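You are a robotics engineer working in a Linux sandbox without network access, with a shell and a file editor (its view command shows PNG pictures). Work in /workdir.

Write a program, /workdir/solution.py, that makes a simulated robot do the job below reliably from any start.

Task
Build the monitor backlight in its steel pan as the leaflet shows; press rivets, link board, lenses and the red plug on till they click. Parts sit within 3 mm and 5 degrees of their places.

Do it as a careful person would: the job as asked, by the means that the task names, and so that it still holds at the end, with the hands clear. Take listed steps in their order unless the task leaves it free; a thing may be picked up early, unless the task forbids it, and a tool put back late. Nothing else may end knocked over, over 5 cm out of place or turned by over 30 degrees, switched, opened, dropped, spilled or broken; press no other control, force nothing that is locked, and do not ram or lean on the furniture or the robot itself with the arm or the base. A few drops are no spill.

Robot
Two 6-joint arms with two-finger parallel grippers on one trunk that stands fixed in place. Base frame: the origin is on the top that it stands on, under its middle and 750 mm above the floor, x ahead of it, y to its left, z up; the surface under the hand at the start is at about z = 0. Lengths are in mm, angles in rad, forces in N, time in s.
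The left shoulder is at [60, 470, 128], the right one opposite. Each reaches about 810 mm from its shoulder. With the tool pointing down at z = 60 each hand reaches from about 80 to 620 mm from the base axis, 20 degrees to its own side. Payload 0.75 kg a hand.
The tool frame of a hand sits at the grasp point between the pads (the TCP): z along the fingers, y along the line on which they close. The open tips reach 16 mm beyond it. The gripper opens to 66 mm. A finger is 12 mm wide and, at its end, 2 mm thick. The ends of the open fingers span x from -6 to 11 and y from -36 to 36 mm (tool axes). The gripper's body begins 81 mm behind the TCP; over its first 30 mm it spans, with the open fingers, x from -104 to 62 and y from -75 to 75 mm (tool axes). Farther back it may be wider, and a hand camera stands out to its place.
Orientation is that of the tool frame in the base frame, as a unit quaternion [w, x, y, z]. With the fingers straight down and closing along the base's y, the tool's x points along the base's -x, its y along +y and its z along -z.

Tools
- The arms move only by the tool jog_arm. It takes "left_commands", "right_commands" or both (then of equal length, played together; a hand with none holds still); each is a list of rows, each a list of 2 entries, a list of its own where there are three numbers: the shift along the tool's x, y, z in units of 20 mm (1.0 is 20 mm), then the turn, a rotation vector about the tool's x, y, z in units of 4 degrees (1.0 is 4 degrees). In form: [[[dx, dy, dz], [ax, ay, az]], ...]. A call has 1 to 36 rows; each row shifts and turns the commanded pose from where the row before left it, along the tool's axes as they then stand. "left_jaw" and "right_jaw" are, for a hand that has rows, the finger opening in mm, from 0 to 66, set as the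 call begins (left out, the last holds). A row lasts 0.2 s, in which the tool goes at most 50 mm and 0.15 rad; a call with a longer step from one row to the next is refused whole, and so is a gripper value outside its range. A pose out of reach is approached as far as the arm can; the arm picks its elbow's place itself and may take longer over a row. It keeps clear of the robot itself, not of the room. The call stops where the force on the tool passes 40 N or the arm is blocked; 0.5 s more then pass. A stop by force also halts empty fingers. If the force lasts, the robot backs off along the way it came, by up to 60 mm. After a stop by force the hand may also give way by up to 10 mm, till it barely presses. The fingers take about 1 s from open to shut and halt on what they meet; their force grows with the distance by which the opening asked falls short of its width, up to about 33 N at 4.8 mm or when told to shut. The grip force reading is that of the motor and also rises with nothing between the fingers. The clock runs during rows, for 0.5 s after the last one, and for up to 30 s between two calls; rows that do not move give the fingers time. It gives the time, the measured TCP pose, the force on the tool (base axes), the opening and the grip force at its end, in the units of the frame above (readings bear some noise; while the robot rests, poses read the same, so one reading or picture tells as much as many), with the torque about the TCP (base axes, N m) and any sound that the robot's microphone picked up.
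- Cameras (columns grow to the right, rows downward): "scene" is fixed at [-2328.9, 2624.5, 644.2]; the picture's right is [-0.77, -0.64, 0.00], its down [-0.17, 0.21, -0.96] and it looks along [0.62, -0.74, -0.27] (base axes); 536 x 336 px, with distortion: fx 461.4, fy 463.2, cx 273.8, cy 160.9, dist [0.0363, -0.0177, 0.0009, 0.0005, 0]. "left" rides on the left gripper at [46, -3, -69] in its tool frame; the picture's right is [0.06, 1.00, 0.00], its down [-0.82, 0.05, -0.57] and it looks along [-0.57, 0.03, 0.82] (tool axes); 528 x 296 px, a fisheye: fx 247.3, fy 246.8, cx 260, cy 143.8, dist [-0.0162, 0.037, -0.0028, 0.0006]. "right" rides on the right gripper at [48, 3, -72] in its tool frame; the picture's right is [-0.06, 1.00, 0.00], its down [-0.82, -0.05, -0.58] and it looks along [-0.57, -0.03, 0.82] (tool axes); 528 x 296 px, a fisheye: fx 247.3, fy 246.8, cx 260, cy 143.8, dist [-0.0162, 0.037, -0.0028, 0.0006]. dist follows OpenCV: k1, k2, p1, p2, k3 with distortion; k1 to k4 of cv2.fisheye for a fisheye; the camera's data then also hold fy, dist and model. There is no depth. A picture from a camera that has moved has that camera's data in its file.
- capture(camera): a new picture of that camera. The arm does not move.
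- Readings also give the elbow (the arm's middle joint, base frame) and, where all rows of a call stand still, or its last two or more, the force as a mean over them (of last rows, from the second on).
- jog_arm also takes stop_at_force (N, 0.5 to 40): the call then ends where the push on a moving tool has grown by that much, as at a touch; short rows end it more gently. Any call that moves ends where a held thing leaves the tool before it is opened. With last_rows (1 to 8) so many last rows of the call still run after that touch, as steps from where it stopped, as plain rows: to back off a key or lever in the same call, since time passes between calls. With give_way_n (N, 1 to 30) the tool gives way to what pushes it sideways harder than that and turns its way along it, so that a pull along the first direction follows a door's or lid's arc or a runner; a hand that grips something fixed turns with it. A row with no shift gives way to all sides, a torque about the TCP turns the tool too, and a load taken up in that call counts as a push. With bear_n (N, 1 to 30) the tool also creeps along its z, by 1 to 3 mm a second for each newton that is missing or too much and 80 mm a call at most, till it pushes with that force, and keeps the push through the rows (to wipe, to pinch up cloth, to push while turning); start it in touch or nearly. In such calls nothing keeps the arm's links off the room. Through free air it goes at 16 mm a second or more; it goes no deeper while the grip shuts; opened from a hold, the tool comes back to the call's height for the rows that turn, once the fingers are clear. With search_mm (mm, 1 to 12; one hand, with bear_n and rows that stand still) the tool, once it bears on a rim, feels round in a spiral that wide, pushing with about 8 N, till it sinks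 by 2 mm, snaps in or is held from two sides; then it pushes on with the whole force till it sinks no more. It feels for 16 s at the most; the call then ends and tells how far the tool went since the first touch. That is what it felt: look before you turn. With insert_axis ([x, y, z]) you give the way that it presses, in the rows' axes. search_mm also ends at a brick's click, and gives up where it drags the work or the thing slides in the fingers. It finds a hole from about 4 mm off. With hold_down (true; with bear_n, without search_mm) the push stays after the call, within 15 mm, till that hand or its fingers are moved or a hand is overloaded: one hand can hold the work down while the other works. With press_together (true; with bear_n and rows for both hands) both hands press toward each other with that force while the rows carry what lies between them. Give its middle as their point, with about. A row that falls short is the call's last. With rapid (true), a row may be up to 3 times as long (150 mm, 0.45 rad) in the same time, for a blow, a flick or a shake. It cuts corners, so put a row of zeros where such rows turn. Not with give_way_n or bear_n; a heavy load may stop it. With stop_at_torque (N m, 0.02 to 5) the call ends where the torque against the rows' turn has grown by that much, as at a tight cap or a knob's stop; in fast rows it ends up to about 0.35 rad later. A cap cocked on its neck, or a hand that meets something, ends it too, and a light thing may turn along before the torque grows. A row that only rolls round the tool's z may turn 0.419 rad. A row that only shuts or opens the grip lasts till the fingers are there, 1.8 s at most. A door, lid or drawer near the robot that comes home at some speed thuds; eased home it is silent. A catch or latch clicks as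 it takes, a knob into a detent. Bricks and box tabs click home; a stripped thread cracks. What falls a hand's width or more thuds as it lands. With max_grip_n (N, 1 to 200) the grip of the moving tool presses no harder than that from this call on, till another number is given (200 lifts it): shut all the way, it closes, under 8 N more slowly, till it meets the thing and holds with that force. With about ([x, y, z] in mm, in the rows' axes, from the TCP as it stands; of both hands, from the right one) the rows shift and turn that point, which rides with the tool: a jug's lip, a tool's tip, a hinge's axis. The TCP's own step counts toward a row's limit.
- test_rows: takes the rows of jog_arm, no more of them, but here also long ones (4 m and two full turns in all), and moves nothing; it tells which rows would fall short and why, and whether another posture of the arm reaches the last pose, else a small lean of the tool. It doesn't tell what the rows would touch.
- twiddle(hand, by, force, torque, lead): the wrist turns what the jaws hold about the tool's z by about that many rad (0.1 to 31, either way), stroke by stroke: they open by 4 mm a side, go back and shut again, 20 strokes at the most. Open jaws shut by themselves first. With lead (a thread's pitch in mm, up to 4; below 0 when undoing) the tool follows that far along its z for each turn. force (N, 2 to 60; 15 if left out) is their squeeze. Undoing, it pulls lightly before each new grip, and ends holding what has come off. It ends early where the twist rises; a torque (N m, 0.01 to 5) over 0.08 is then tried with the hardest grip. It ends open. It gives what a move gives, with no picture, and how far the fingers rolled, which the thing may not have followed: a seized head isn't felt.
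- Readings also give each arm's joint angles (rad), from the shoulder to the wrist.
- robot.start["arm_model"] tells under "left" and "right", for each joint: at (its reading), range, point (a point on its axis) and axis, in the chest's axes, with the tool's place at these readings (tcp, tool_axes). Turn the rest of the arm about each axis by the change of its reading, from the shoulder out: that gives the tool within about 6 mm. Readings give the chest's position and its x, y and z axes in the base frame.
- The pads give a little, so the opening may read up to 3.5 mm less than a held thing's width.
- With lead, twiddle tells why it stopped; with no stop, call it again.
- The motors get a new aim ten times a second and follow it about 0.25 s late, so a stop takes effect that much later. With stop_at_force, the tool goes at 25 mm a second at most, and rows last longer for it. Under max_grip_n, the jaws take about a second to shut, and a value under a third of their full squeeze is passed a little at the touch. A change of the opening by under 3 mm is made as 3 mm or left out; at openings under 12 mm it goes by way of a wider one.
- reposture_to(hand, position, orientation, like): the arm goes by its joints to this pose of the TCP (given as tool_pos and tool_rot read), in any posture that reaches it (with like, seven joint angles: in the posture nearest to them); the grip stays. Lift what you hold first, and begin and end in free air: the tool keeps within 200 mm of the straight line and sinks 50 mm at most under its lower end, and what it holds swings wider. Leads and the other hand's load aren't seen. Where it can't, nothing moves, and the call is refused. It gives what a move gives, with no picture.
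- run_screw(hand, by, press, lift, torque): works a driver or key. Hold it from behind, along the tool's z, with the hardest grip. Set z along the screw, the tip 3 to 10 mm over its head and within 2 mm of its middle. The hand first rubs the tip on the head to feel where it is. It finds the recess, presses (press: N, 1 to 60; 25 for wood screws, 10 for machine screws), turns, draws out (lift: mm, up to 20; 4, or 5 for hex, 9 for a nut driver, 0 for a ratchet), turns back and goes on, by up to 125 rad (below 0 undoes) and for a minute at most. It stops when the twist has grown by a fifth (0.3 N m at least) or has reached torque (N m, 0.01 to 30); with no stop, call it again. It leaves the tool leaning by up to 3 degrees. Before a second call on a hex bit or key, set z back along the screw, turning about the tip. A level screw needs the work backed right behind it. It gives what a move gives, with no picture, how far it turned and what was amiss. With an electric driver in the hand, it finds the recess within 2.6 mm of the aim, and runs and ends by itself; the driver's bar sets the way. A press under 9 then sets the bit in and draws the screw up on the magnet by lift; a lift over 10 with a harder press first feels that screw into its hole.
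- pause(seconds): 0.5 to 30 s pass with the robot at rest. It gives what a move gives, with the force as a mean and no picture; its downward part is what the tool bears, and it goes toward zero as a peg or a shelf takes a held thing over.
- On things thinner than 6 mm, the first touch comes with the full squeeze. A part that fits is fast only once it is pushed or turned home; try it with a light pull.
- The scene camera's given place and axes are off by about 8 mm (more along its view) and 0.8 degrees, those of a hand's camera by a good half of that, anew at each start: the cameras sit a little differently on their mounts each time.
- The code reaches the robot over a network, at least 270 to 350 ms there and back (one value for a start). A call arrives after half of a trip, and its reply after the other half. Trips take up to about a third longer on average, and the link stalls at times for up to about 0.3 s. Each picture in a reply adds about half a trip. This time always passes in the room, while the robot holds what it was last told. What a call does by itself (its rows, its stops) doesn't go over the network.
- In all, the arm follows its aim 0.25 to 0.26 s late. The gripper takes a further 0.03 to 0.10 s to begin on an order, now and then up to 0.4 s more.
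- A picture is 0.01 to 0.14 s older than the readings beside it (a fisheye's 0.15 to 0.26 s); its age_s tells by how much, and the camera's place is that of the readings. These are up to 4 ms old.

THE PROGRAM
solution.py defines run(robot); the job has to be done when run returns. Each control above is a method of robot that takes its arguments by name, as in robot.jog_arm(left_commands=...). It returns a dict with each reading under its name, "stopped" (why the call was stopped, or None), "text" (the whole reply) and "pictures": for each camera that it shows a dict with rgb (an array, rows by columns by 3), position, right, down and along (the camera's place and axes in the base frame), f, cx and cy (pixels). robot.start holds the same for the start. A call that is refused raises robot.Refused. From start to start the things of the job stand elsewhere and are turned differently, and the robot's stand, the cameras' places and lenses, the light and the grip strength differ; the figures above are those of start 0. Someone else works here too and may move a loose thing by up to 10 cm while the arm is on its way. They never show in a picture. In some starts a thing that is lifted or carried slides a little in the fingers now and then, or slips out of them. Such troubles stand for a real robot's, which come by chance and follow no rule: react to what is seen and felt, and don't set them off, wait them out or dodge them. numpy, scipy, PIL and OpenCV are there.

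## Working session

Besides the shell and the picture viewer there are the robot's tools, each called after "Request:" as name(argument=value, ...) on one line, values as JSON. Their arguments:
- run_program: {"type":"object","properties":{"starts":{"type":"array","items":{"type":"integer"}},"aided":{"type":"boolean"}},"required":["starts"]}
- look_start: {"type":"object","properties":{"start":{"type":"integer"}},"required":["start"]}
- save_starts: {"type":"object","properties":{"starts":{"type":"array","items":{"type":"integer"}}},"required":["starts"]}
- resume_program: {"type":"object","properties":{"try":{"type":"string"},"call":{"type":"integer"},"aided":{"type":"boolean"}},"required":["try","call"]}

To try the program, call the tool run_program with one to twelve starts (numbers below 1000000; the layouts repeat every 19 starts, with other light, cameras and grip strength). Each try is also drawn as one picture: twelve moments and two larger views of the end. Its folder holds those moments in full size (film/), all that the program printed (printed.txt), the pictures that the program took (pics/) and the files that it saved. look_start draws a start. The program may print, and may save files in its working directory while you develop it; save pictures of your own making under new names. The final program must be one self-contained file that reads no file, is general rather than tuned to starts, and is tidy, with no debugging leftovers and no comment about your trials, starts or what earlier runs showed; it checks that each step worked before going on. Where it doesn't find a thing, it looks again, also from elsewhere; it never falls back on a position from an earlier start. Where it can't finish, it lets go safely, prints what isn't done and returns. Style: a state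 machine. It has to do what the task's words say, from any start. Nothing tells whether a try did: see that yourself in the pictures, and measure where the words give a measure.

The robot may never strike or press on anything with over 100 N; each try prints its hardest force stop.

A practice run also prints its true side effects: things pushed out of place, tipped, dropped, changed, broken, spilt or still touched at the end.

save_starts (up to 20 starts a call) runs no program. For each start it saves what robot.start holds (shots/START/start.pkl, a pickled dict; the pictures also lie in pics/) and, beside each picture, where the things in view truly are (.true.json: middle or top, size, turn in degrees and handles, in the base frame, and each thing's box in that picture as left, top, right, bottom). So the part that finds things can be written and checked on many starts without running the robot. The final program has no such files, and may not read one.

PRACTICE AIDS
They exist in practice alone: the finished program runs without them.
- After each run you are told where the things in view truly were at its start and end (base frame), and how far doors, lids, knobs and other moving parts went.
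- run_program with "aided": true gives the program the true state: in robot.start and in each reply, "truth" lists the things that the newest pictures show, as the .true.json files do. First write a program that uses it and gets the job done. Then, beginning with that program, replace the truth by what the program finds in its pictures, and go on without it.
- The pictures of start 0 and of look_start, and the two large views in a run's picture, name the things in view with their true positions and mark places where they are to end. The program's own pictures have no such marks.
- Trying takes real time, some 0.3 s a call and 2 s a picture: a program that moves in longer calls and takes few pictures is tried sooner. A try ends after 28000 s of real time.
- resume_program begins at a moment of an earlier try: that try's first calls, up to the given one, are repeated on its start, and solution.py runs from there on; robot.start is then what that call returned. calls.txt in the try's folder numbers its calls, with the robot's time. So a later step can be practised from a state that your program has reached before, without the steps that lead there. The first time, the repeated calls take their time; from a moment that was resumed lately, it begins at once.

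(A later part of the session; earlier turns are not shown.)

Request:
run_program(starts=[108,109,110,111,112,113,114,119,122,123,124,126], aided=true)

```text
start 108: the program ran to its end; ended at 975 s after 526 calls; force stops 0; side effects: none; picture: runs/032_start108/film.png
truly, at the start (base frame, mm): white light bar middle [328.0, 230.0, 19.0], turned 0.0 degrees; white light bar middle [328.0, 295.0, 19.0], turned 0.0 degrees; round lens middle [428.0, 51.0, 12.0], turned 137.0 degrees; round lens middle [395.0, -213.0, 12.0], turned -4.0 degrees; round lens middle [399.0, -267.0, 12.0], turned 150.0 degrees; black push rivet middle [427.0, -63.0, 13.0], turned -3.0 degrees; round lens middle [311.0, -135.0, 12.0], turned -116.0 degrees; round lens middle [467.0, -245.0, 12.0], turned -12.0 degrees; round lens middle [341.0, -223.0, 12.0], turned -180.0 degrees; black push rivet middle [257.0, -294.0, 6.0], turned 88.0 degrees; green link board middle [271.0, -205.0, 15.0], turned -173.0 degrees; red power plug middle [377.0, 185.0, 13.0], turned 10.0 degrees; steel backlight pan middle [328.0, 45.0, 17.0], turned -90.0 degrees; black kit board middle [328.0, 45.0, 8.0], turned -90.0 degrees; red power lead middle [407.0, 168.0, 20.0]; leaflet middle [596.0, 45.0, 133.0], turned -90.0 degrees
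truly, at the end (base frame, mm): white light bar middle [362.0, 45.0, 19.0], turned -90.0 degrees; white light bar middle [294.0, 45.0, 19.0], turned -90.0 degrees; round lens middle [294.0, -13.0, 23.0], turned 99.0 degrees; round lens middle [294.0, 39.0, 23.0], turned 32.0 degrees; round lens middle [294.0, 91.0, 23.0], turned -117.0 degrees; round lens middle [361.0, 91.0, 23.0], turned 66.0 degrees; round lens middle [362.0, 39.0, 23.0], turned 162.0 degrees; black push rivet middle [294.0, -42.0, 19.0], turned -29.0 degrees; green link board middle [327.0, 138.0, 27.0], turned 90.0 degrees; red power plug middle [327.0, 138.0, 38.0], turned -90.0 degrees; yellow cloth middle [354.0, 472.0, 22.0], its own corners [[244.0, 441.0, 1.0], [368.0, 435.0, 1.0], [398.0, 552.0, 1.0], [325.0, 418.0, 22.0]], 18% lying open; red power lead middle [382.0, 147.0, 24.0]; steel backlight pan middle [328.0, 46.0, 17.0], turned -90.0 degrees; black kit board middle [328.0, 45.0, 8.0], turned -90.0 degrees; coils carton middle [258.0, 484.0, -194.0], turned -91.0 degrees; bezel clips carton middle [638.0, 395.0, 21.0], turned -96.0 degrees
S B:igafuci B:igafuci R:igafuc R:igafuc K:igafuc L:igafuc L:igafucPc L:igafuc L:igafuc L:igafuc L:igafucPc P:igafucA. | 12/12 cpu 106 real 1799

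start 109: the program ran to its end; ended at 1822 s after 1045 calls; force stops 0; side effects: none; picture: runs/032_start109/film.png
truly, at the start (base frame, mm): white light bar middle [328.0, 230.0, 19.0], turned 0.0 degrees; white light bar middle [328.0, 295.0, 19.0], turned 0.0 degrees; round lens middle [426.0, 49.0, 12.0], turned 166.0 degrees; round lens middle [516.0, -187.0, 5.0], turned 77.0 degrees; round lens middle [416.0, -192.0, 12.0], turned 83.0 degrees; black push rivet middle [361.0, -96.0, 13.0], turned -67.0 degrees; round lens middle [368.0, -143.0, 12.0], turned 87.0 degrees; round lens middle [435.0, -253.0, 12.0], turned -32.0 degrees; round lens middle [339.0, -265.0, 12.0], turned -126.0 degrees; black push rivet middle [280.0, -178.0, 13.0], turned 90.0 degrees; green link board middle [244.0, -284.0, 13.0], turned -32.0 degrees; red power plug middle [322.0, 104.0, 16.0], turned 12.0 degrees; red power lead middle [378.0, 121.0, 37.0]; steel backlight pan middle [328.0, 45.0, 17.0], turned -90.0 degrees; black kit board middle [328.0, 45.0, 8.0], turned -90.0 degrees; leaflet middle [596.0, 45.0, 133.0], turned -90.0 degrees
truly, at the end (base frame, mm): white light bar middle [362.0, 44.0, 19.0], turned -90.0 degrees; white light bar middle [294.0, 44.0, 19.0], turned -90.0 degrees; round lens middle [362.0, -14.0, 23.0], turned -72.0 degrees; round lens middle [294.0, -14.0, 23.0], turned -38.0 degrees; round lens middle [294.0, 38.0, 23.0], turned 111.0 degrees; black push rivet middle [294.0, -44.0, 19.0], turned 135.0 degrees; round lens middle [362.0, 90.0, 23.0], turned 66.0 degrees; round lens middle [362.0, 38.0, 23.0], turned -21.0 degrees; round lens middle [293.0, 90.0, 23.0], turned -65.0 degrees; green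 link board middle [328.0, 136.0, 27.0], turned 90.0 degrees; red power plug middle [328.0, 136.0, 38.0], turned -89.0 degrees; yellow cloth middle [354.0, 472.0, 22.0], its own corners [[244.0, 441.0, 1.0], [367.0, 435.0, 1.0], [398.0, 553.0, 1.0], [325.0, 418.0, 22.0]], 18% lying open; red power lead middle [390.0, 140.0, 29.0]; steel backlight pan middle [328.0, 44.0, 17.0], turned -90.0 degrees; black kit board middle [328.0, 45.0, 8.0], turned -90.0 degrees; coils carton middle [258.0, 484.0, -194.0], turned -91.0 degrees
S P:igLi B:igafuci B:igafuci R:igafuc R:igLigaf-ucPc K:igafucPc L:igafuc L:igafucPc L:igafuc L:igafuc L:igafuc L:igLigafuc P:igaf---uafuafuafucPcAigaf---uaaf---uaaLigaaaaaLigaf-uaf-ucA. | 12/12 pop@973 cpu 144 real 3839

start 110: the program ran to its end; ended at 1132 s after 618 calls; force stops 0; side effects: none; picture: runs/032_start110/film.png
truly, at the start (base frame, mm): white light bar middle [328.0, 230.0, 19.0], turned 0.0 degrees; white light bar middle [328.0, 295.0, 19.0], turned 0.0 degrees; round lens middle [468.0, 147.0, 12.0], turned -100.0 degrees; round lens middle [486.0, -218.0, 12.0], turned 42.0 degrees; round lens middle [344.0, -301.0, 5.0], turned -106.0 degrees; black push rivet middle [469.0, -73.0, 13.0], turned 13.0 degrees; round lens middle [320.0, -128.0, 12.0], turned 140.0 degrees; round lens middle [351.0, -183.0, 12.0], turned 93.0 degrees; round lens middle [497.0, -280.0, 5.0], turned -17.0 degrees; black push rivet middle [257.0, -231.0, 13.0], turned -12.0 degrees; green link board middle [307.0, -284.0, 12.0], turned -3.0 degrees; red power plug middle [423.0, 18.0, 14.0], turned -39.0 degrees; red power lead middle [425.0, 80.0, 27.0]; steel backlight pan middle [328.0, 45.0, 17.0], turned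 -90.0 degrees; black kit board middle [328.0, 45.0, 8.0], turned -90.0 degrees; leaflet middle [599.0, 65.0, 133.0], turned -90.0 degrees
truly, at the end (base frame, mm): white light bar middle [294.0, 45.0, 19.0], turned -90.0 degrees; white light bar middle [362.0, 45.0, 19.0], turned -90.0 degrees; round lens middle [362.0, 91.0, 23.0], turned -75.0 degrees; round lens middle [294.0, 91.0, 23.0], turned 61.0 degrees; round lens middle [294.0, -13.0, 23.0], turned -70.0 degrees; black push rivet middle [293.0, -43.0, 19.0], turned -90.0 degrees; round lens middle [362.0, 39.0, 23.0], turned 163.0 degrees; round lens middle [294.0, 39.0, 23.0], turned 100.0 degrees; round lens middle [362.0, -13.0, 23.0], turned 98.0 degrees; green link board middle [327.0, 137.0, 27.0], turned -90.0 degrees; red power plug middle [327.0, 137.0, 38.0], turned -88.0 degrees; yellow cloth middle [354.0, 472.0, 22.0], its own corners [[244.0, 441.0, 1.0], [367.0, 435.0, 1.0], [398.0, 553.0, 1.0], [325.0, 418.0, 22.0]], 18% lying open; red power lead middle [384.0, 108.0, 32.0]; steel backlight pan middle [327.0, 45.0, 17.0], turned -90.0 degrees; black kit board middle [328.0, 45.0, 8.0], turned -90.0 degrees; coils carton middle [258.0, 484.0, -194.0], turned -91.0 degrees
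SS B:igafuci B:igafuci R:igafuc R:igiS R:igafuc K:igafuc L:igafuc L:igafuc L:igafuc L:igafuc L:igafuc L:igLigafuc P:igaf--ucA. | 12/12 cpu 121 real 2047

start 111: the program ran to its end; ended at 1059 s after 570 calls; force stops 0; side effects: none; picture: runs/032_start111/film.png
truly, at the start (base frame, mm): white light bar middle [328.0, 230.0, 19.0], turned 0.0 degrees; white light bar middle [328.0, 295.0, 19.0], turned 0.0 degrees; round lens middle [455.0, 84.0, 12.0], turned 102.0 degrees; round lens middle [365.0, -281.0, 9.0], turned 22.0 degrees; round lens middle [482.0, -241.0, 12.0], turned 169.0 degrees; round lens middle [421.0, 69.0, 12.0], turned 95.0 degrees; round lens middle [399.0, -239.0, 12.0], turned -72.0 degrees; round lens middle [467.0, -207.0, 12.0], turned -84.0 degrees; black push rivet middle [321.0, -350.0, 6.0], turned -44.0 degrees; green link board middle [257.0, -168.0, 15.0], turned -155.0 degrees; red power plug middle [443.0, 121.0, 13.0], turned 26.0 degrees; steel backlight pan middle [328.0, 45.0, 17.0], turned -90.0 degrees; black kit board middle [328.0, 45.0, 8.0], turned -90.0 degrees; red power lead middle [413.0, 138.0, 23.0]; leaflet middle [596.0, 45.0, 133.0], turned -90.0 degrees; spares box lid middle [311.0, 95.0, -218.0], turned to -0.0 degrees (shut 90.0, open 0.0)
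truly, at the end (base frame, mm): white light bar middle [362.0, 46.0, 19.0], turned -90.0 degrees; white light bar middle [294.0, 45.0, 19.0], turned -90.0 degrees; round lens middle [362.0, 92.0, 23.0], turned 92.0 degrees; round lens middle [362.0, -12.0, 23.0], turned -173.0 degrees; round lens middle [294.0, 39.0, 23.0], turned -151.0 degrees; black push rivet middle [294.0, -42.0, 19.0], turned -162.0 degrees; round lens middle [294.0, -13.0, 23.0], turned 20.0 degrees; round lens middle [362.0, 40.0, 23.0], turned -77.0 degrees; round lens middle [294.0, 91.0, 23.0], turned -42.0 degrees; green link board middle [328.0, 138.0, 27.0], turned 90.0 degrees; red power plug middle [328.0, 138.0, 39.0], turned -91.0 degrees; yellow cloth middle [354.0, 472.0, 22.0], its own corners [[244.0, 441.0, 1.0], [367.0, 435.0, 1.0], [398.0, 553.0, 1.0], [325.0, 418.0, 22.0]], 18% lying open; red power lead middle [388.0, 141.0, 33.0]; steel backlight pan middle [328.0, 46.0, 17.0], turned -90.0 degrees; black kit board middle [328.0, 45.0, 8.0], turned -90.0 degrees; coils carton middle [258.0, 484.0, -194.0], turned -91.0 degrees
truly, parts that move: spares box lid turns from 90 (shut) to 0 (open) degrees: -0 at the start, -0 to -0 on the way, -0 at the end; spares box lid flap turns from 90 (shut) to 0 (open) degrees: 0 at the start, 0 to 0 on the way, 0 at the end
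S B:igafuci B:igafuci R:igaf-uc R:igafuc K:igafuc L:igafuc L:igafuc L:igafuc L:igafuc L:igaf-uc L:igafuc P:igafucA. | 12/12 cpu 107 real 1917

start 112: the program ran to its end; ended at 1822 s after 1001 calls; force stops 0; side effects: none; picture: runs/032_start112/film.png
truly, at the start (base frame, mm): white light bar middle [378.0, 230.0, 19.0], turned 0.0 degrees; white light bar middle [378.0, 295.0, 19.0], turned 0.0 degrees; round lens middle [412.0, -281.0, 9.0], turned -177.0 degrees; round lens middle [499.0, -273.0, 12.0], turned 50.0 degrees; black push rivet middle [519.0, 9.0, 13.0], turned 24.0 degrees; round lens middle [532.0, -237.0, 12.0], turned -106.0 degrees; round lens middle [388.0, -225.0, 12.0], turned 36.0 degrees; black push rivet middle [338.0, -257.0, 13.0], turned -25.0 degrees; green link board middle [288.0, -180.0, 15.0], turned 0.0 degrees; red power plug middle [376.0, 98.0, 16.0], turned -74.0 degrees; red power lead middle [414.0, 81.0, 18.0]; steel backlight pan middle [378.0, 45.0, 17.0], turned -90.0 degrees; black kit board middle [378.0, 45.0, 8.0], turned -90.0 degrees; leaflet middle [650.0, 67.0, 133.0], turned -91.0 degrees; yellow cloth middle [404.0, 472.0, 22.0], its own corners [[294.0, 441.0, 1.0], [418.0, 435.0, 1.0], [448.0, 552.0, 1.0], [375.0, 418.0, 22.0]], 18% lying open; feet carton middle [688.0, -385.0, 25.0], turned -83.0 degrees
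truly, at the end (base frame, mm): white light bar middle [410.0, 46.0, 19.0], turned -90.0 degrees; white light bar middle [343.0, 45.0, 19.0], turned -90.0 degrees; round lens middle [342.0, 91.0, 23.0], turned -132.0 degrees; round lens middle [343.0, -13.0, 23.0], turned -47.0 degrees; round lens middle [411.0, 40.0, 23.0], turned 114.0 degrees; round lens middle [343.0, 39.0, 23.0], turned 78.0 degrees; round lens middle [410.0, 92.0, 23.0], turned 9.0 degrees; round lens middle [411.0, -12.0, 23.0], turned 64.0 degrees; black push rivet middle [343.0, -43.0, 19.0], turned -168.0 degrees; green link board middle [376.0, 137.0, 27.0], turned 90.0 degrees; red power plug middle [376.0, 137.0, 38.0], turned -90.0 degrees; yellow cloth middle [404.0, 472.0, 22.0], its own corners [[294.0, 441.0, 1.0], [418.0, 435.0, 1.0], [448.0, 552.0, 1.0], [375.0, 418.0, 22.0]], 18% lying open; red power lead middle [396.0, 125.0, 46.0]; steel backlight pan middle [377.0, 45.0, 17.0], turned -90.0 degrees; black kit board middle [377.0, 45.0, 8.0], turned -90.0 degrees; coils carton middle [308.0, 484.0, -194.0], turned -91.0 degrees
S P:igLi B:igafuci B:igafuci R:igaf--------aLi B:igaf-ucigafuci R:igafuc R:igafuc K:igafuc L:igafuc L:iS L:igafuc L:igafuc L:igafuc L:igafucPc L:igafuc P:igaf--uafuafuciigigigLigafucPcA. | 12/12 cpu 185 real 3492

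start 113: the program ran to its end; ended at 1215 s after 653 calls; force stops 0; side effects: none; picture: runs/032_start113/film.png
truly, at the start (base frame, mm): white light bar middle [328.0, 230.0, 19.0], turned 0.0 degrees; white light bar middle [328.0, 295.0, 19.0], turned 0.0 degrees; round lens middle [462.0, 90.0, 12.0], turned -1.0 degrees; round lens middle [434.0, -281.0, 9.0], turned 150.0 degrees; round lens middle [479.0, -267.0, 12.0], turned -57.0 degrees; round lens middle [323.0, 185.0, 12.0], turned 135.0 degrees; round lens middle [434.0, -208.0, 12.0], turned -139.0 degrees; round lens middle [481.0, -230.0, 12.0], turned 33.0 degrees; black push rivet middle [291.0, -183.0, 13.0], turned -33.0 degrees; green link board middle [289.0, -266.0, 15.0], turned -1.0 degrees; red power plug middle [440.0, 122.0, 13.0], turned -49.0 degrees; steel backlight pan middle [328.0, 45.0, 17.0], turned -90.0 degrees; black kit board middle [328.0, 45.0, 8.0], turned -90.0 degrees; red power lead middle [431.0, 150.0, 14.0]; leaflet middle [596.0, 45.0, 133.0], turned -90.0 degrees; yellow cloth middle [354.0, 472.0, 22.0], its own corners [[244.0, 441.0, 1.0], [368.0, 435.0, 1.0], [398.0, 552.0, 1.0], [325.0, 418.0, 22.0]], 18% lying open
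truly, at the end (base frame, mm): white light bar middle [362.0, 45.0, 19.0], turned -90.0 degrees; white light bar middle [293.0, 45.0, 19.0], turned -90.0 degrees; round lens middle [293.0, 91.0, 23.0], turned -26.0 degrees; round lens middle [362.0, 39.0, 23.0], turned -39.0 degrees; round lens middle [362.0, 91.0, 23.0], turned 172.0 degrees; round lens middle [361.0, -13.0, 23.0], turned 67.0 degrees; black push rivet middle [361.0, -43.0, 19.0], turned 152.0 degrees; green link board middle [327.0, 137.0, 27.0], turned -90.0 degrees; red power plug middle [327.0, 138.0, 39.0], turned 90.0 degrees; yellow cloth middle [354.0, 472.0, 22.0], its own corners [[244.0, 441.0, 1.0], [368.0, 435.0, 1.0], [398.0, 552.0, 1.0], [325.0, 418.0, 22.0]], 18% lying open; red power lead middle [355.0, 135.0, 45.0]; steel backlight pan middle [327.0, 45.0, 17.0], turned -90.0 degrees; black kit board middle [328.0, 45.0, 8.0], turned -90.0 degrees; coils carton middle [258.0, 484.0, -194.0], turned -91.0 degrees; feet carton middle [638.0, -385.0, 25.0], turned -83.0 degrees; sockets carton middle [378.0, 484.0, -196.0], turned -95.0 degrees
S B:igafuci B:igafuci R:igafucPc R:igLigaRiigLigafuc K:igafuc L:igafuc L:igafuc L:igafuc L:igafuc L:igafucPc L:igafuc P:igLigafucA. | 12/12 stopped in row 32 (right han@224 cpu 127 real 2153

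start 114: the program ran to its end; ended at 1871 s after 980 calls; force stops 0; side effects: none; picture: runs/032_start114/film.png
truly, at the start (base frame, mm): white light bar middle [378.0, 180.0, 19.0], turned 0.0 degrees; white light bar middle [378.0, 245.0, 19.0], turned 0.0 degrees; round lens middle [474.0, 29.0, 12.0], turned 139.0 degrees; round lens middle [411.0, -237.0, 12.0], turned 120.0 degrees; round lens middle [395.0, -331.0, 9.0], turned 1.0 degrees; black push rivet middle [428.0, -146.0, 13.0], turned -64.0 degrees; round lens middle [518.0, -159.0, 12.0], turned 158.0 degrees; round lens middle [481.0, -331.0, 9.0], turned 111.0 degrees; round lens middle [544.0, -315.0, 9.0], turned 24.0 degrees; black push rivet middle [358.0, -255.0, 17.0], turned -90.0 degrees; green link board middle [296.0, -285.0, 15.0], turned 90.0 degrees; red power plug middle [430.0, 135.0, 13.0], turned -62.0 degrees; red power lead middle [438.0, 108.0, 29.0]; steel backlight pan middle [378.0, -5.0, 17.0], turned -90.0 degrees; black kit board middle [378.0, -5.0, 8.0], turned -90.0 degrees; leaflet middle [646.0, -5.0, 133.0], turned -90.0 degrees
truly, at the end (base frame, mm): white light bar middle [387.0, 161.0, 27.0], turned 79.0 degrees; white light bar middle [321.0, 173.0, 27.0], turned 79.0 degrees; round lens middle [312.0, 128.0, 32.0], turned -86.0 degrees; round lens middle [378.0, 116.0, 32.0], turned -39.0 degrees; round lens middle [388.0, 167.0, 32.0], turned -55.0 degrees; black push rivet middle [404.0, 247.0, 27.0], turned -180.0 degrees; round lens middle [322.0, 179.0, 32.0], turned -12.0 degrees; round lens middle [332.0, 230.0, 31.0], turned -106.0 degrees; round lens middle [398.0, 218.0, 31.0], turned -151.0 degrees;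 black push rivet middle [337.0, 260.0, 27.0], turned 79.0 degrees; green link board middle [336.0, 77.0, 35.0], turned 79.0 degrees; red power plug middle [378.0, 94.0, 36.0], turned -133.0 degrees; yellow cloth middle [405.0, 422.0, 22.0], its own corners [[294.0, 391.0, 1.0], [418.0, 385.0, 1.0], [448.0, 502.0, 1.0], [379.0, 364.0, 16.0]], 18% lying open; steel backlight pan middle [354.0, 167.0, 25.0], turned 79.0 degrees; red power lead middle [340.0, 110.0, 38.0]; coils carton middle [308.0, 434.0, -194.0], turned -91.0 degrees
S B:igafuci B:igafuci R:igafuc R:igLigafuc K:igafuc L:igafuc L:igafuc L:igafuc L:igafuc L:igiS L:igafucigafuc L:igafuc P:igLiiiiiS P:iSS P:igigafucigafuciS P:iSSX. | 11/12 cpu 241 real 3772

start 119: the program ran to its end; ended at 1151 s after 626 calls; force stops 0; side effects: none; picture: runs/032_start119/film.png
truly, at the start (base frame, mm): white light bar middle [278.0, 180.0, 19.0], turned 0.0 degrees; white light bar middle [278.0, 245.0, 19.0], turned 0.0 degrees; round lens middle [410.0, -182.0, 12.0], turned 70.0 degrees; round lens middle [444.0, -236.0, 9.0], turned -84.0 degrees; round lens middle [319.0, -315.0, 12.0], turned 89.0 degrees; black push rivet middle [290.0, -162.0, 13.0], turned -2.0 degrees; round lens middle [387.0, -74.0, 12.0], turned 69.0 degrees; round lens middle [395.0, -330.0, 9.0], turned -69.0 degrees; round lens middle [428.0, -288.0, 12.0], turned -167.0 degrees; black push rivet middle [226.0, -217.0, 13.0], turned -43.0 degrees; green link board middle [195.0, -352.0, 8.0], turned 92.0 degrees; red power plug middle [409.0, 109.0, 13.0], turned -1.0 degrees; steel backlight pan middle [278.0, -5.0, 17.0], turned -90.0 degrees; black kit board middle [278.0, -5.0, 8.0], turned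 -90.0 degrees; red power lead middle [364.0, 110.0, 13.0]; leaflet middle [546.0, -5.0, 133.0], turned -90.0 degrees
truly, at the end (base frame, mm): white light bar middle [312.0, -5.0, 19.0], turned -90.0 degrees; white light bar middle [244.0, -5.0, 19.0], turned -90.0 degrees; round lens middle [244.0, 41.0, 23.0], turned 24.0 degrees; round lens middle [244.0, -63.0, 23.0], turned -160.0 degrees; round lens middle [244.0, -11.0, 23.0], turned 127.0 degrees; black push rivet middle [312.0, -93.0, 19.0], turned 177.0 degrees; round lens middle [312.0, -11.0, 23.0], turned 76.0 degrees; round lens middle [312.0, -63.0, 23.0], turned 74.0 degrees; round lens middle [312.0, 41.0, 23.0], turned -131.0 degrees; black push rivet middle [244.0, -93.0, 19.0], turned 129.0 degrees; green link board middle [277.0, 87.0, 27.0], turned -90.0 degrees; red power plug middle [277.0, 87.0, 38.0], turned -91.0 degrees; yellow cloth middle [304.0, 422.0, 22.0], its own corners [[194.0, 391.0, 1.0], [317.0, 385.0, 1.0], [348.0, 503.0, 1.0], [275.0, 368.0, 22.0]], 18% lying open; red power lead middle [302.0, 81.0, 31.0]; bezel clips carton middle [588.0, 345.0, 21.0], turned -96.0 degrees; hinges carton middle [578.0, 465.0, 26.0], turned -93.0 degrees
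truly, parts that move: spares box right lid wing turns from 90 (shut) to 0 (open) degrees: 0 at the start, 0 to 0 on the way, 0 at the end; spares box lid turns from 90 (shut) to 0 (open) degrees: -0 at the start, -0 to -0 on the way, -0 at the end
S B:igafuci B:igaRiigafuci R:igafuc R:iS R:igafuc K:igafuc L:igafuc L:igafuc L:igafuc L:igafuc L:igafuc L:igafuc P:igafucigaf---ucA. | 12/12 stopped in row 6 (left hand)@99 cpu 128 real 2144

start 122: the program ran to its end; ended at 1098 s after 593 calls; force stops 0; side effects: none; picture: runs/032_start122/film.png
truly, at the start (base frame, mm): white light bar middle [278.0, 230.0, 19.0], turned 0.0 degrees; white light bar middle [278.0, 295.0, 19.0], turned 0.0 degrees; round lens middle [372.0, 32.0, 12.0], turned -113.0 degrees; round lens middle [403.0, -282.0, 9.0], turned 163.0 degrees; round lens middle [443.0, -254.0, 9.0], turned 138.0 degrees; black push rivet middle [385.0, -32.0, 13.0], turned -27.0 degrees; round lens middle [421.0, -7.0, 12.0], turned 52.0 degrees; round lens middle [413.0, -207.0, 12.0], turned -13.0 degrees; round lens middle [305.0, -245.0, 12.0], turned 163.0 degrees; black push rivet middle [263.0, -231.0, 13.0], turned -77.0 degrees; green link board middle [232.0, -175.0, 15.0], turned -93.0 degrees; red power plug middle [329.0, 187.0, 13.0], turned -10.0 degrees; steel backlight pan middle [278.0, 45.0, 17.0], turned -90.0 degrees; red power lead middle [370.0, 161.0, 19.0]; black kit board middle [278.0, 45.0, 8.0], turned -90.0 degrees; leaflet middle [546.0, 45.0, 133.0], turned -90.0 degrees
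truly, at the end (base frame, mm): white light bar middle [311.0, 45.0, 19.0], turned -90.0 degrees; white light bar middle [243.0, 45.0, 19.0], turned -90.0 degrees; round lens middle [311.0, 91.0, 23.0], turned 175.0 degrees; round lens middle [311.0, -13.0, 23.0], turned -103.0 degrees; round lens middle [243.0, 91.0, 23.0], turned 29.0 degrees; round lens middle [243.0, 39.0, 23.0], turned 13.0 degrees; round lens middle [311.0, 39.0, 23.0], turned -172.0 degrees; black push rivet middle [311.0, -43.0, 19.0], turned 131.0 degrees; green link board middle [277.0, 137.0, 27.0], turned 90.0 degrees; red power plug middle [277.0, 137.0, 38.0], turned -89.0 degrees; yellow cloth middle [304.0, 472.0, 22.0], its own corners [[194.0, 441.0, 1.0], [317.0, 435.0, 1.0], [348.0, 553.0, 1.0], [275.0, 418.0, 22.0]], 18% lying open; red power lead middle [335.0, 148.0, 45.0]; steel backlight pan middle [277.0, 45.0, 17.0], turned -90.0 degrees; black kit board middle [278.0, 45.0, 8.0], turned -90.0 degrees; feet carton middle [588.0, -385.0, 25.0], turned -83.0 degrees; bezel clips carton middle [588.0, 395.0, 21.0], turned -96.0 degrees
S B:igafuci B:igafuci R:igafuc R:igiS R:igafuc K:igafuc L:igafuc L:igafuc L:igafuc L:igafuc L:igafuc L:igafucPc P:igaf--uciS P:igafucA. | 12/12 cpu 127 real 2038

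start 123: the program ran to its end; ended at 998 s after 544 calls; force stops 0; side effects: none; picture: runs/032_start123/film.png
truly, at the start (base frame, mm): white light bar middle [378.0, 230.0, 19.0], turned 0.0 degrees; white light bar middle [378.0, 295.0, 19.0], turned 0.0 degrees; round lens middle [443.0, -232.0, 12.0], turned 148.0 degrees; round lens middle [443.0, -273.0, 12.0], turned -163.0 degrees; round lens middle [403.0, -180.0, 12.0], turned -113.0 degrees; round lens middle [516.0, -181.0, 12.0], turned -147.0 degrees; black push rivet middle [301.0, -158.0, 13.0], turned -72.0 degrees; green link board middle [320.0, -307.0, 12.0], turned 25.0 degrees; red power plug middle [485.0, 75.0, 13.0], turned -75.0 degrees; steel backlight pan middle [378.0, 45.0, 17.0], turned -90.0 degrees; black kit board middle [378.0, 45.0, 8.0], turned -90.0 degrees; red power lead middle [495.0, 119.0, 14.0]; leaflet middle [646.0, 45.0, 133.0], turned -90.0 degrees; yellow cloth middle [404.0, 472.0, 22.0], its own corners [[294.0, 441.0, 1.0], [418.0, 435.0, 1.0], [448.0, 552.0, 1.0], [375.0, 418.0, 22.0]], 18% lying open; feet carton middle [688.0, -385.0, 25.0], turned -83.0 degrees
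truly, at the end (base frame, mm): white light bar middle [412.0, 45.0, 19.0], turned -90.0 degrees; white light bar middle [344.0, 45.0, 19.0], turned -90.0 degrees; round lens middle [412.0, 39.0, 23.0], turned -131.0 degrees; round lens middle [344.0, 39.0, 23.0], turned -179.0 degrees; round lens middle [344.0, -13.0, 23.0], turned -134.0 degrees; black push rivet middle [343.0, -42.0, 19.0], turned 156.0 degrees; round lens middle [412.0, 91.0, 23.0], turned 62.0 degrees; round lens middle [343.0, 91.0, 23.0], turned -103.0 degrees; green link board middle [377.0, 138.0, 27.0], turned -89.0 degrees; red power plug middle [377.0, 137.0, 38.0], turned -89.0 degrees; yellow cloth middle [404.0, 472.0, 22.0], its own corners [[294.0, 441.0, 1.0], [418.0, 435.0, 1.0], [448.0, 552.0, 1.0], [375.0, 418.0, 22.0]], 18% lying open; red power lead middle [428.0, 106.0, 32.0]; steel backlight pan middle [377.0, 46.0, 17.0], turned -90.0 degrees; black kit board middle [378.0, 45.0, 8.0], turned -90.0 degrees; coils carton middle [308.0, 484.0, -194.0], turned -91.0 degrees; sockets carton middle [428.0, 484.0, -196.0], turned -95.0 degrees
S B:igaf-uci B:igafuci R:igafuc R:igLigafuc K:igafuc L:igafuc L:igafuc L:igafuc L:igafuc L:igafuc L:igafuc P:igaf-ucA. | 12/12 cpu 110 real 1932

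start 124: the program ran to its end; ended at 1280 s after 709 calls; force stops 0; side effects: none; picture: runs/032_start124/film.png
truly, at the start (base frame, mm): white light bar middle [328.0, 230.0, 19.0], turned 0.0 degrees; white light bar middle [328.0, 295.0, 19.0], turned 0.0 degrees; round lens middle [467.0, -44.0, 12.0], turned 178.0 degrees; round lens middle [328.0, -259.0, 12.0], turned 15.0 degrees; round lens middle [357.0, -182.0, 12.0], turned -35.0 degrees; black push rivet middle [468.0, -152.0, 13.0], turned 47.0 degrees; round lens middle [432.0, 11.0, 12.0], turned 52.0 degrees; round lens middle [349.0, -221.0, 12.0], turned -4.0 degrees; round lens middle [366.0, -284.0, 5.0], turned -75.0 degrees; black push rivet middle [242.0, -186.0, 13.0], turned -33.0 degrees; green link board middle [216.0, -284.0, 13.0], turned -149.0 degrees; red power plug middle [378.0, 187.0, 13.0], turned -6.0 degrees; steel backlight pan middle [328.0, 45.0, 17.0], turned -90.0 degrees; black kit board middle [328.0, 45.0, 8.0], turned -90.0 degrees; red power lead middle [416.0, 164.0, 20.0]; leaflet middle [596.0, 45.0, 133.0], turned -90.0 degrees
truly, at the end (base frame, mm): white light bar middle [362.0, 45.0, 19.0], turned -90.0 degrees; white light bar middle [294.0, 45.0, 19.0], turned -90.0 degrees; round lens middle [362.0, 39.0, 23.0], turned -6.0 degrees; round lens middle [294.0, 39.0, 23.0], turned -86.0 degrees; black push rivet middle [294.0, -43.0, 19.0], turned 139.0 degrees; round lens middle [362.0, 91.0, 23.0], turned 52.0 degrees; round lens middle [294.0, 91.0, 23.0], turned 0.0 degrees; round lens middle [294.0, -13.0, 23.0], turned 84.0 degrees; black push rivet middle [362.0, -43.0, 19.0], turned 158.0 degrees; green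 link board middle [327.0, 137.0, 27.0], turned 90.0 degrees; red power plug middle [327.0, 137.0, 38.0], turned -89.0 degrees; yellow cloth middle [354.0, 472.0, 22.0], its own corners [[244.0, 441.0, 1.0], [367.0, 435.0, 1.0], [398.0, 553.0, 1.0], [325.0, 418.0, 22.0]], 18% lying open; red power lead middle [389.0, 134.0, 52.0]; steel backlight pan middle [328.0, 45.0, 17.0], turned -90.0 degrees; black kit board middle [328.0, 45.0, 8.0], turned -90.0 degrees; coils carton middle [258.0, 484.0, -194.0], turned -91.0 degrees
S B:igafuci B:igafuci R:igafuc R:igLigaf-----uc K:igLigafuc L:igafuc L:igafuc L:igafuc L:igafucPcigafuc L:igafuc L:igafuc P:igaf---ucA. | 12/12 cpu 116 real 2287

start 126: the program ran to its end; ended at 2474 s after 1477 calls; force stops 0; side effects: none; picture: runs/032_start126/film.png
truly, at the start (base frame, mm): white light bar middle [328.0, 230.0, 19.0], turned 0.0 degrees; white light bar middle [328.0, 295.0, 19.0], turned 0.0 degrees; round lens middle [341.0, -138.0, 12.0], turned 15.0 degrees; round lens middle [396.0, -217.0, 12.0], turned -44.0 degrees; round lens middle [471.0, -188.0, 12.0], turned -128.0 degrees; black push rivet middle [438.0, -136.0, 13.0], turned -39.0 degrees; round lens middle [294.0, -125.0, 12.0], turned 24.0 degrees; round lens middle [341.0, -189.0, 12.0], turned 167.0 degrees; round lens middle [354.0, -242.0, 12.0], turned -57.0 degrees; black push rivet middle [271.0, -156.0, 13.0], turned 42.0 degrees; green link board middle [310.0, -317.0, 8.0], turned -140.0 degrees; red power plug middle [467.0, 31.0, 13.0], turned 81.0 degrees; steel backlight pan middle [328.0, 45.0, 17.0], turned -90.0 degrees; red power lead middle [416.0, 60.0, 17.0]; black kit board middle [328.0, 45.0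, 8.0], turned -90.0 degrees; leaflet middle [596.0, 45.0, 133.0], turned -90.0 degrees
truly, at the end (base frame, mm): white light bar middle [367.0, 44.0, 26.0], turned -90.0 degrees; white light bar middle [299.0, 44.0, 21.0], turned -90.0 degrees; round lens middle [299.0, 90.0, 25.0], turned -8.0 degrees; round lens middle [367.0, -14.0, 30.0], turned -22.0 degrees; round lens middle [367.0, 90.0, 30.0], turned -61.0 degrees; black push rivet middle [300.0, -44.0, 22.0], turned 157.0 degrees; round lens middle [299.0, -14.0, 26.0], turned 45.0 degrees; round lens middle [299.0, 38.0, 25.0], turned -161.0 degrees; round lens middle [367.0, 38.0, 30.0], turned -2.0 degrees; black push rivet middle [368.0, -44.0, 26.0], turned 142.0 degrees; green link board middle [333.0, 136.0, 31.0], turned -90.0 degrees; red power plug middle [348.0, 182.0, 18.0], turned 95.0 degrees; yellow cloth middle [354.0, 472.0, 22.0], its own corners [[244.0, 441.0, 1.0], [367.0, 435.0, 1.0], [398.0, 553.0, 1.0], [325.0, 418.0, 22.0]], 18% lying open; red power lead middle [359.0, 154.0, 29.0]; steel backlight pan middle [334.0, 44.0, 21.0], turned -90.0 degrees; black kit board middle [328.0, 45.0, 8.0], turned -90.0 degrees
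S B:igafuci B:igafuci R:igafuc R:igafucPc K:igLigafuc L:igafuc L:igafuc L:igafuc L:igafuc L:igafuc L:igafuc P:igLigigigigLigaf-uciS P:igaf--------af--------af--------af--------aLigaf--------af--------af--------af--------aLigaf--------af--------af--------XL. | 11/12 cpu 188 real 6114
```

```bash
cd /workdir; ls; wc -l src/*.py
```

```text
__pycache__
bak
base.py
build.py
crop.py
dev.py
e1.py
ed.py
exp.py
final.py
fing.pkl
fing2.pkl
geo.py
kit1.pkl
lay.py
lg.sh
mont.py
p1.py
p2.py
pics
runs
shots
solution.py
src
start0
stub.py
t1.py
t10.py
t11.py
t12.py
t13.py
t14.py
t15.py
t16.py
t17.py
t18.py
t19.py
t2.py
t20.py
t21.py
t22.py
t3.py
t30.py
t31.py
t32.py
t33.py
t34.py
t35.py
t36.py
t37.py
t38.py
t39.py
t4.py
t40.py
t41.py
t42.py
t43.py
t44.py
t45.py
t46.py
t47.py
t48.py
t49.py
t5.py
t50.py
t51.py
t52.py
t53.py
t54.py
t55.py
t56.py
t57.py
t58.py
t59.py
t6.py
t60.py
t61.py
t62.py
t63.py
t64.py
t65.py
t66.py
t7.py
t70.py
t71.py
t72.py
t73.py
t74.py
t75.py
t76.py
t77.py
t78.py
t79.py
t8.py
t80.py
t81.py
t82.py
t83.py
t84.py
t9.py
v
   102 src/a_math.py
   382 src/b_vision.py
   102 src/c_shapes.py
    95 src/d_arm.py
   193 src/e_move.py
   104 src/f_cell.py
   194 src/g_parts.py
   207 src/h_plan.py
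   289 src/i_find.py
   220 src/j_work.py
   367 src/k_job.py
  2255 total
```

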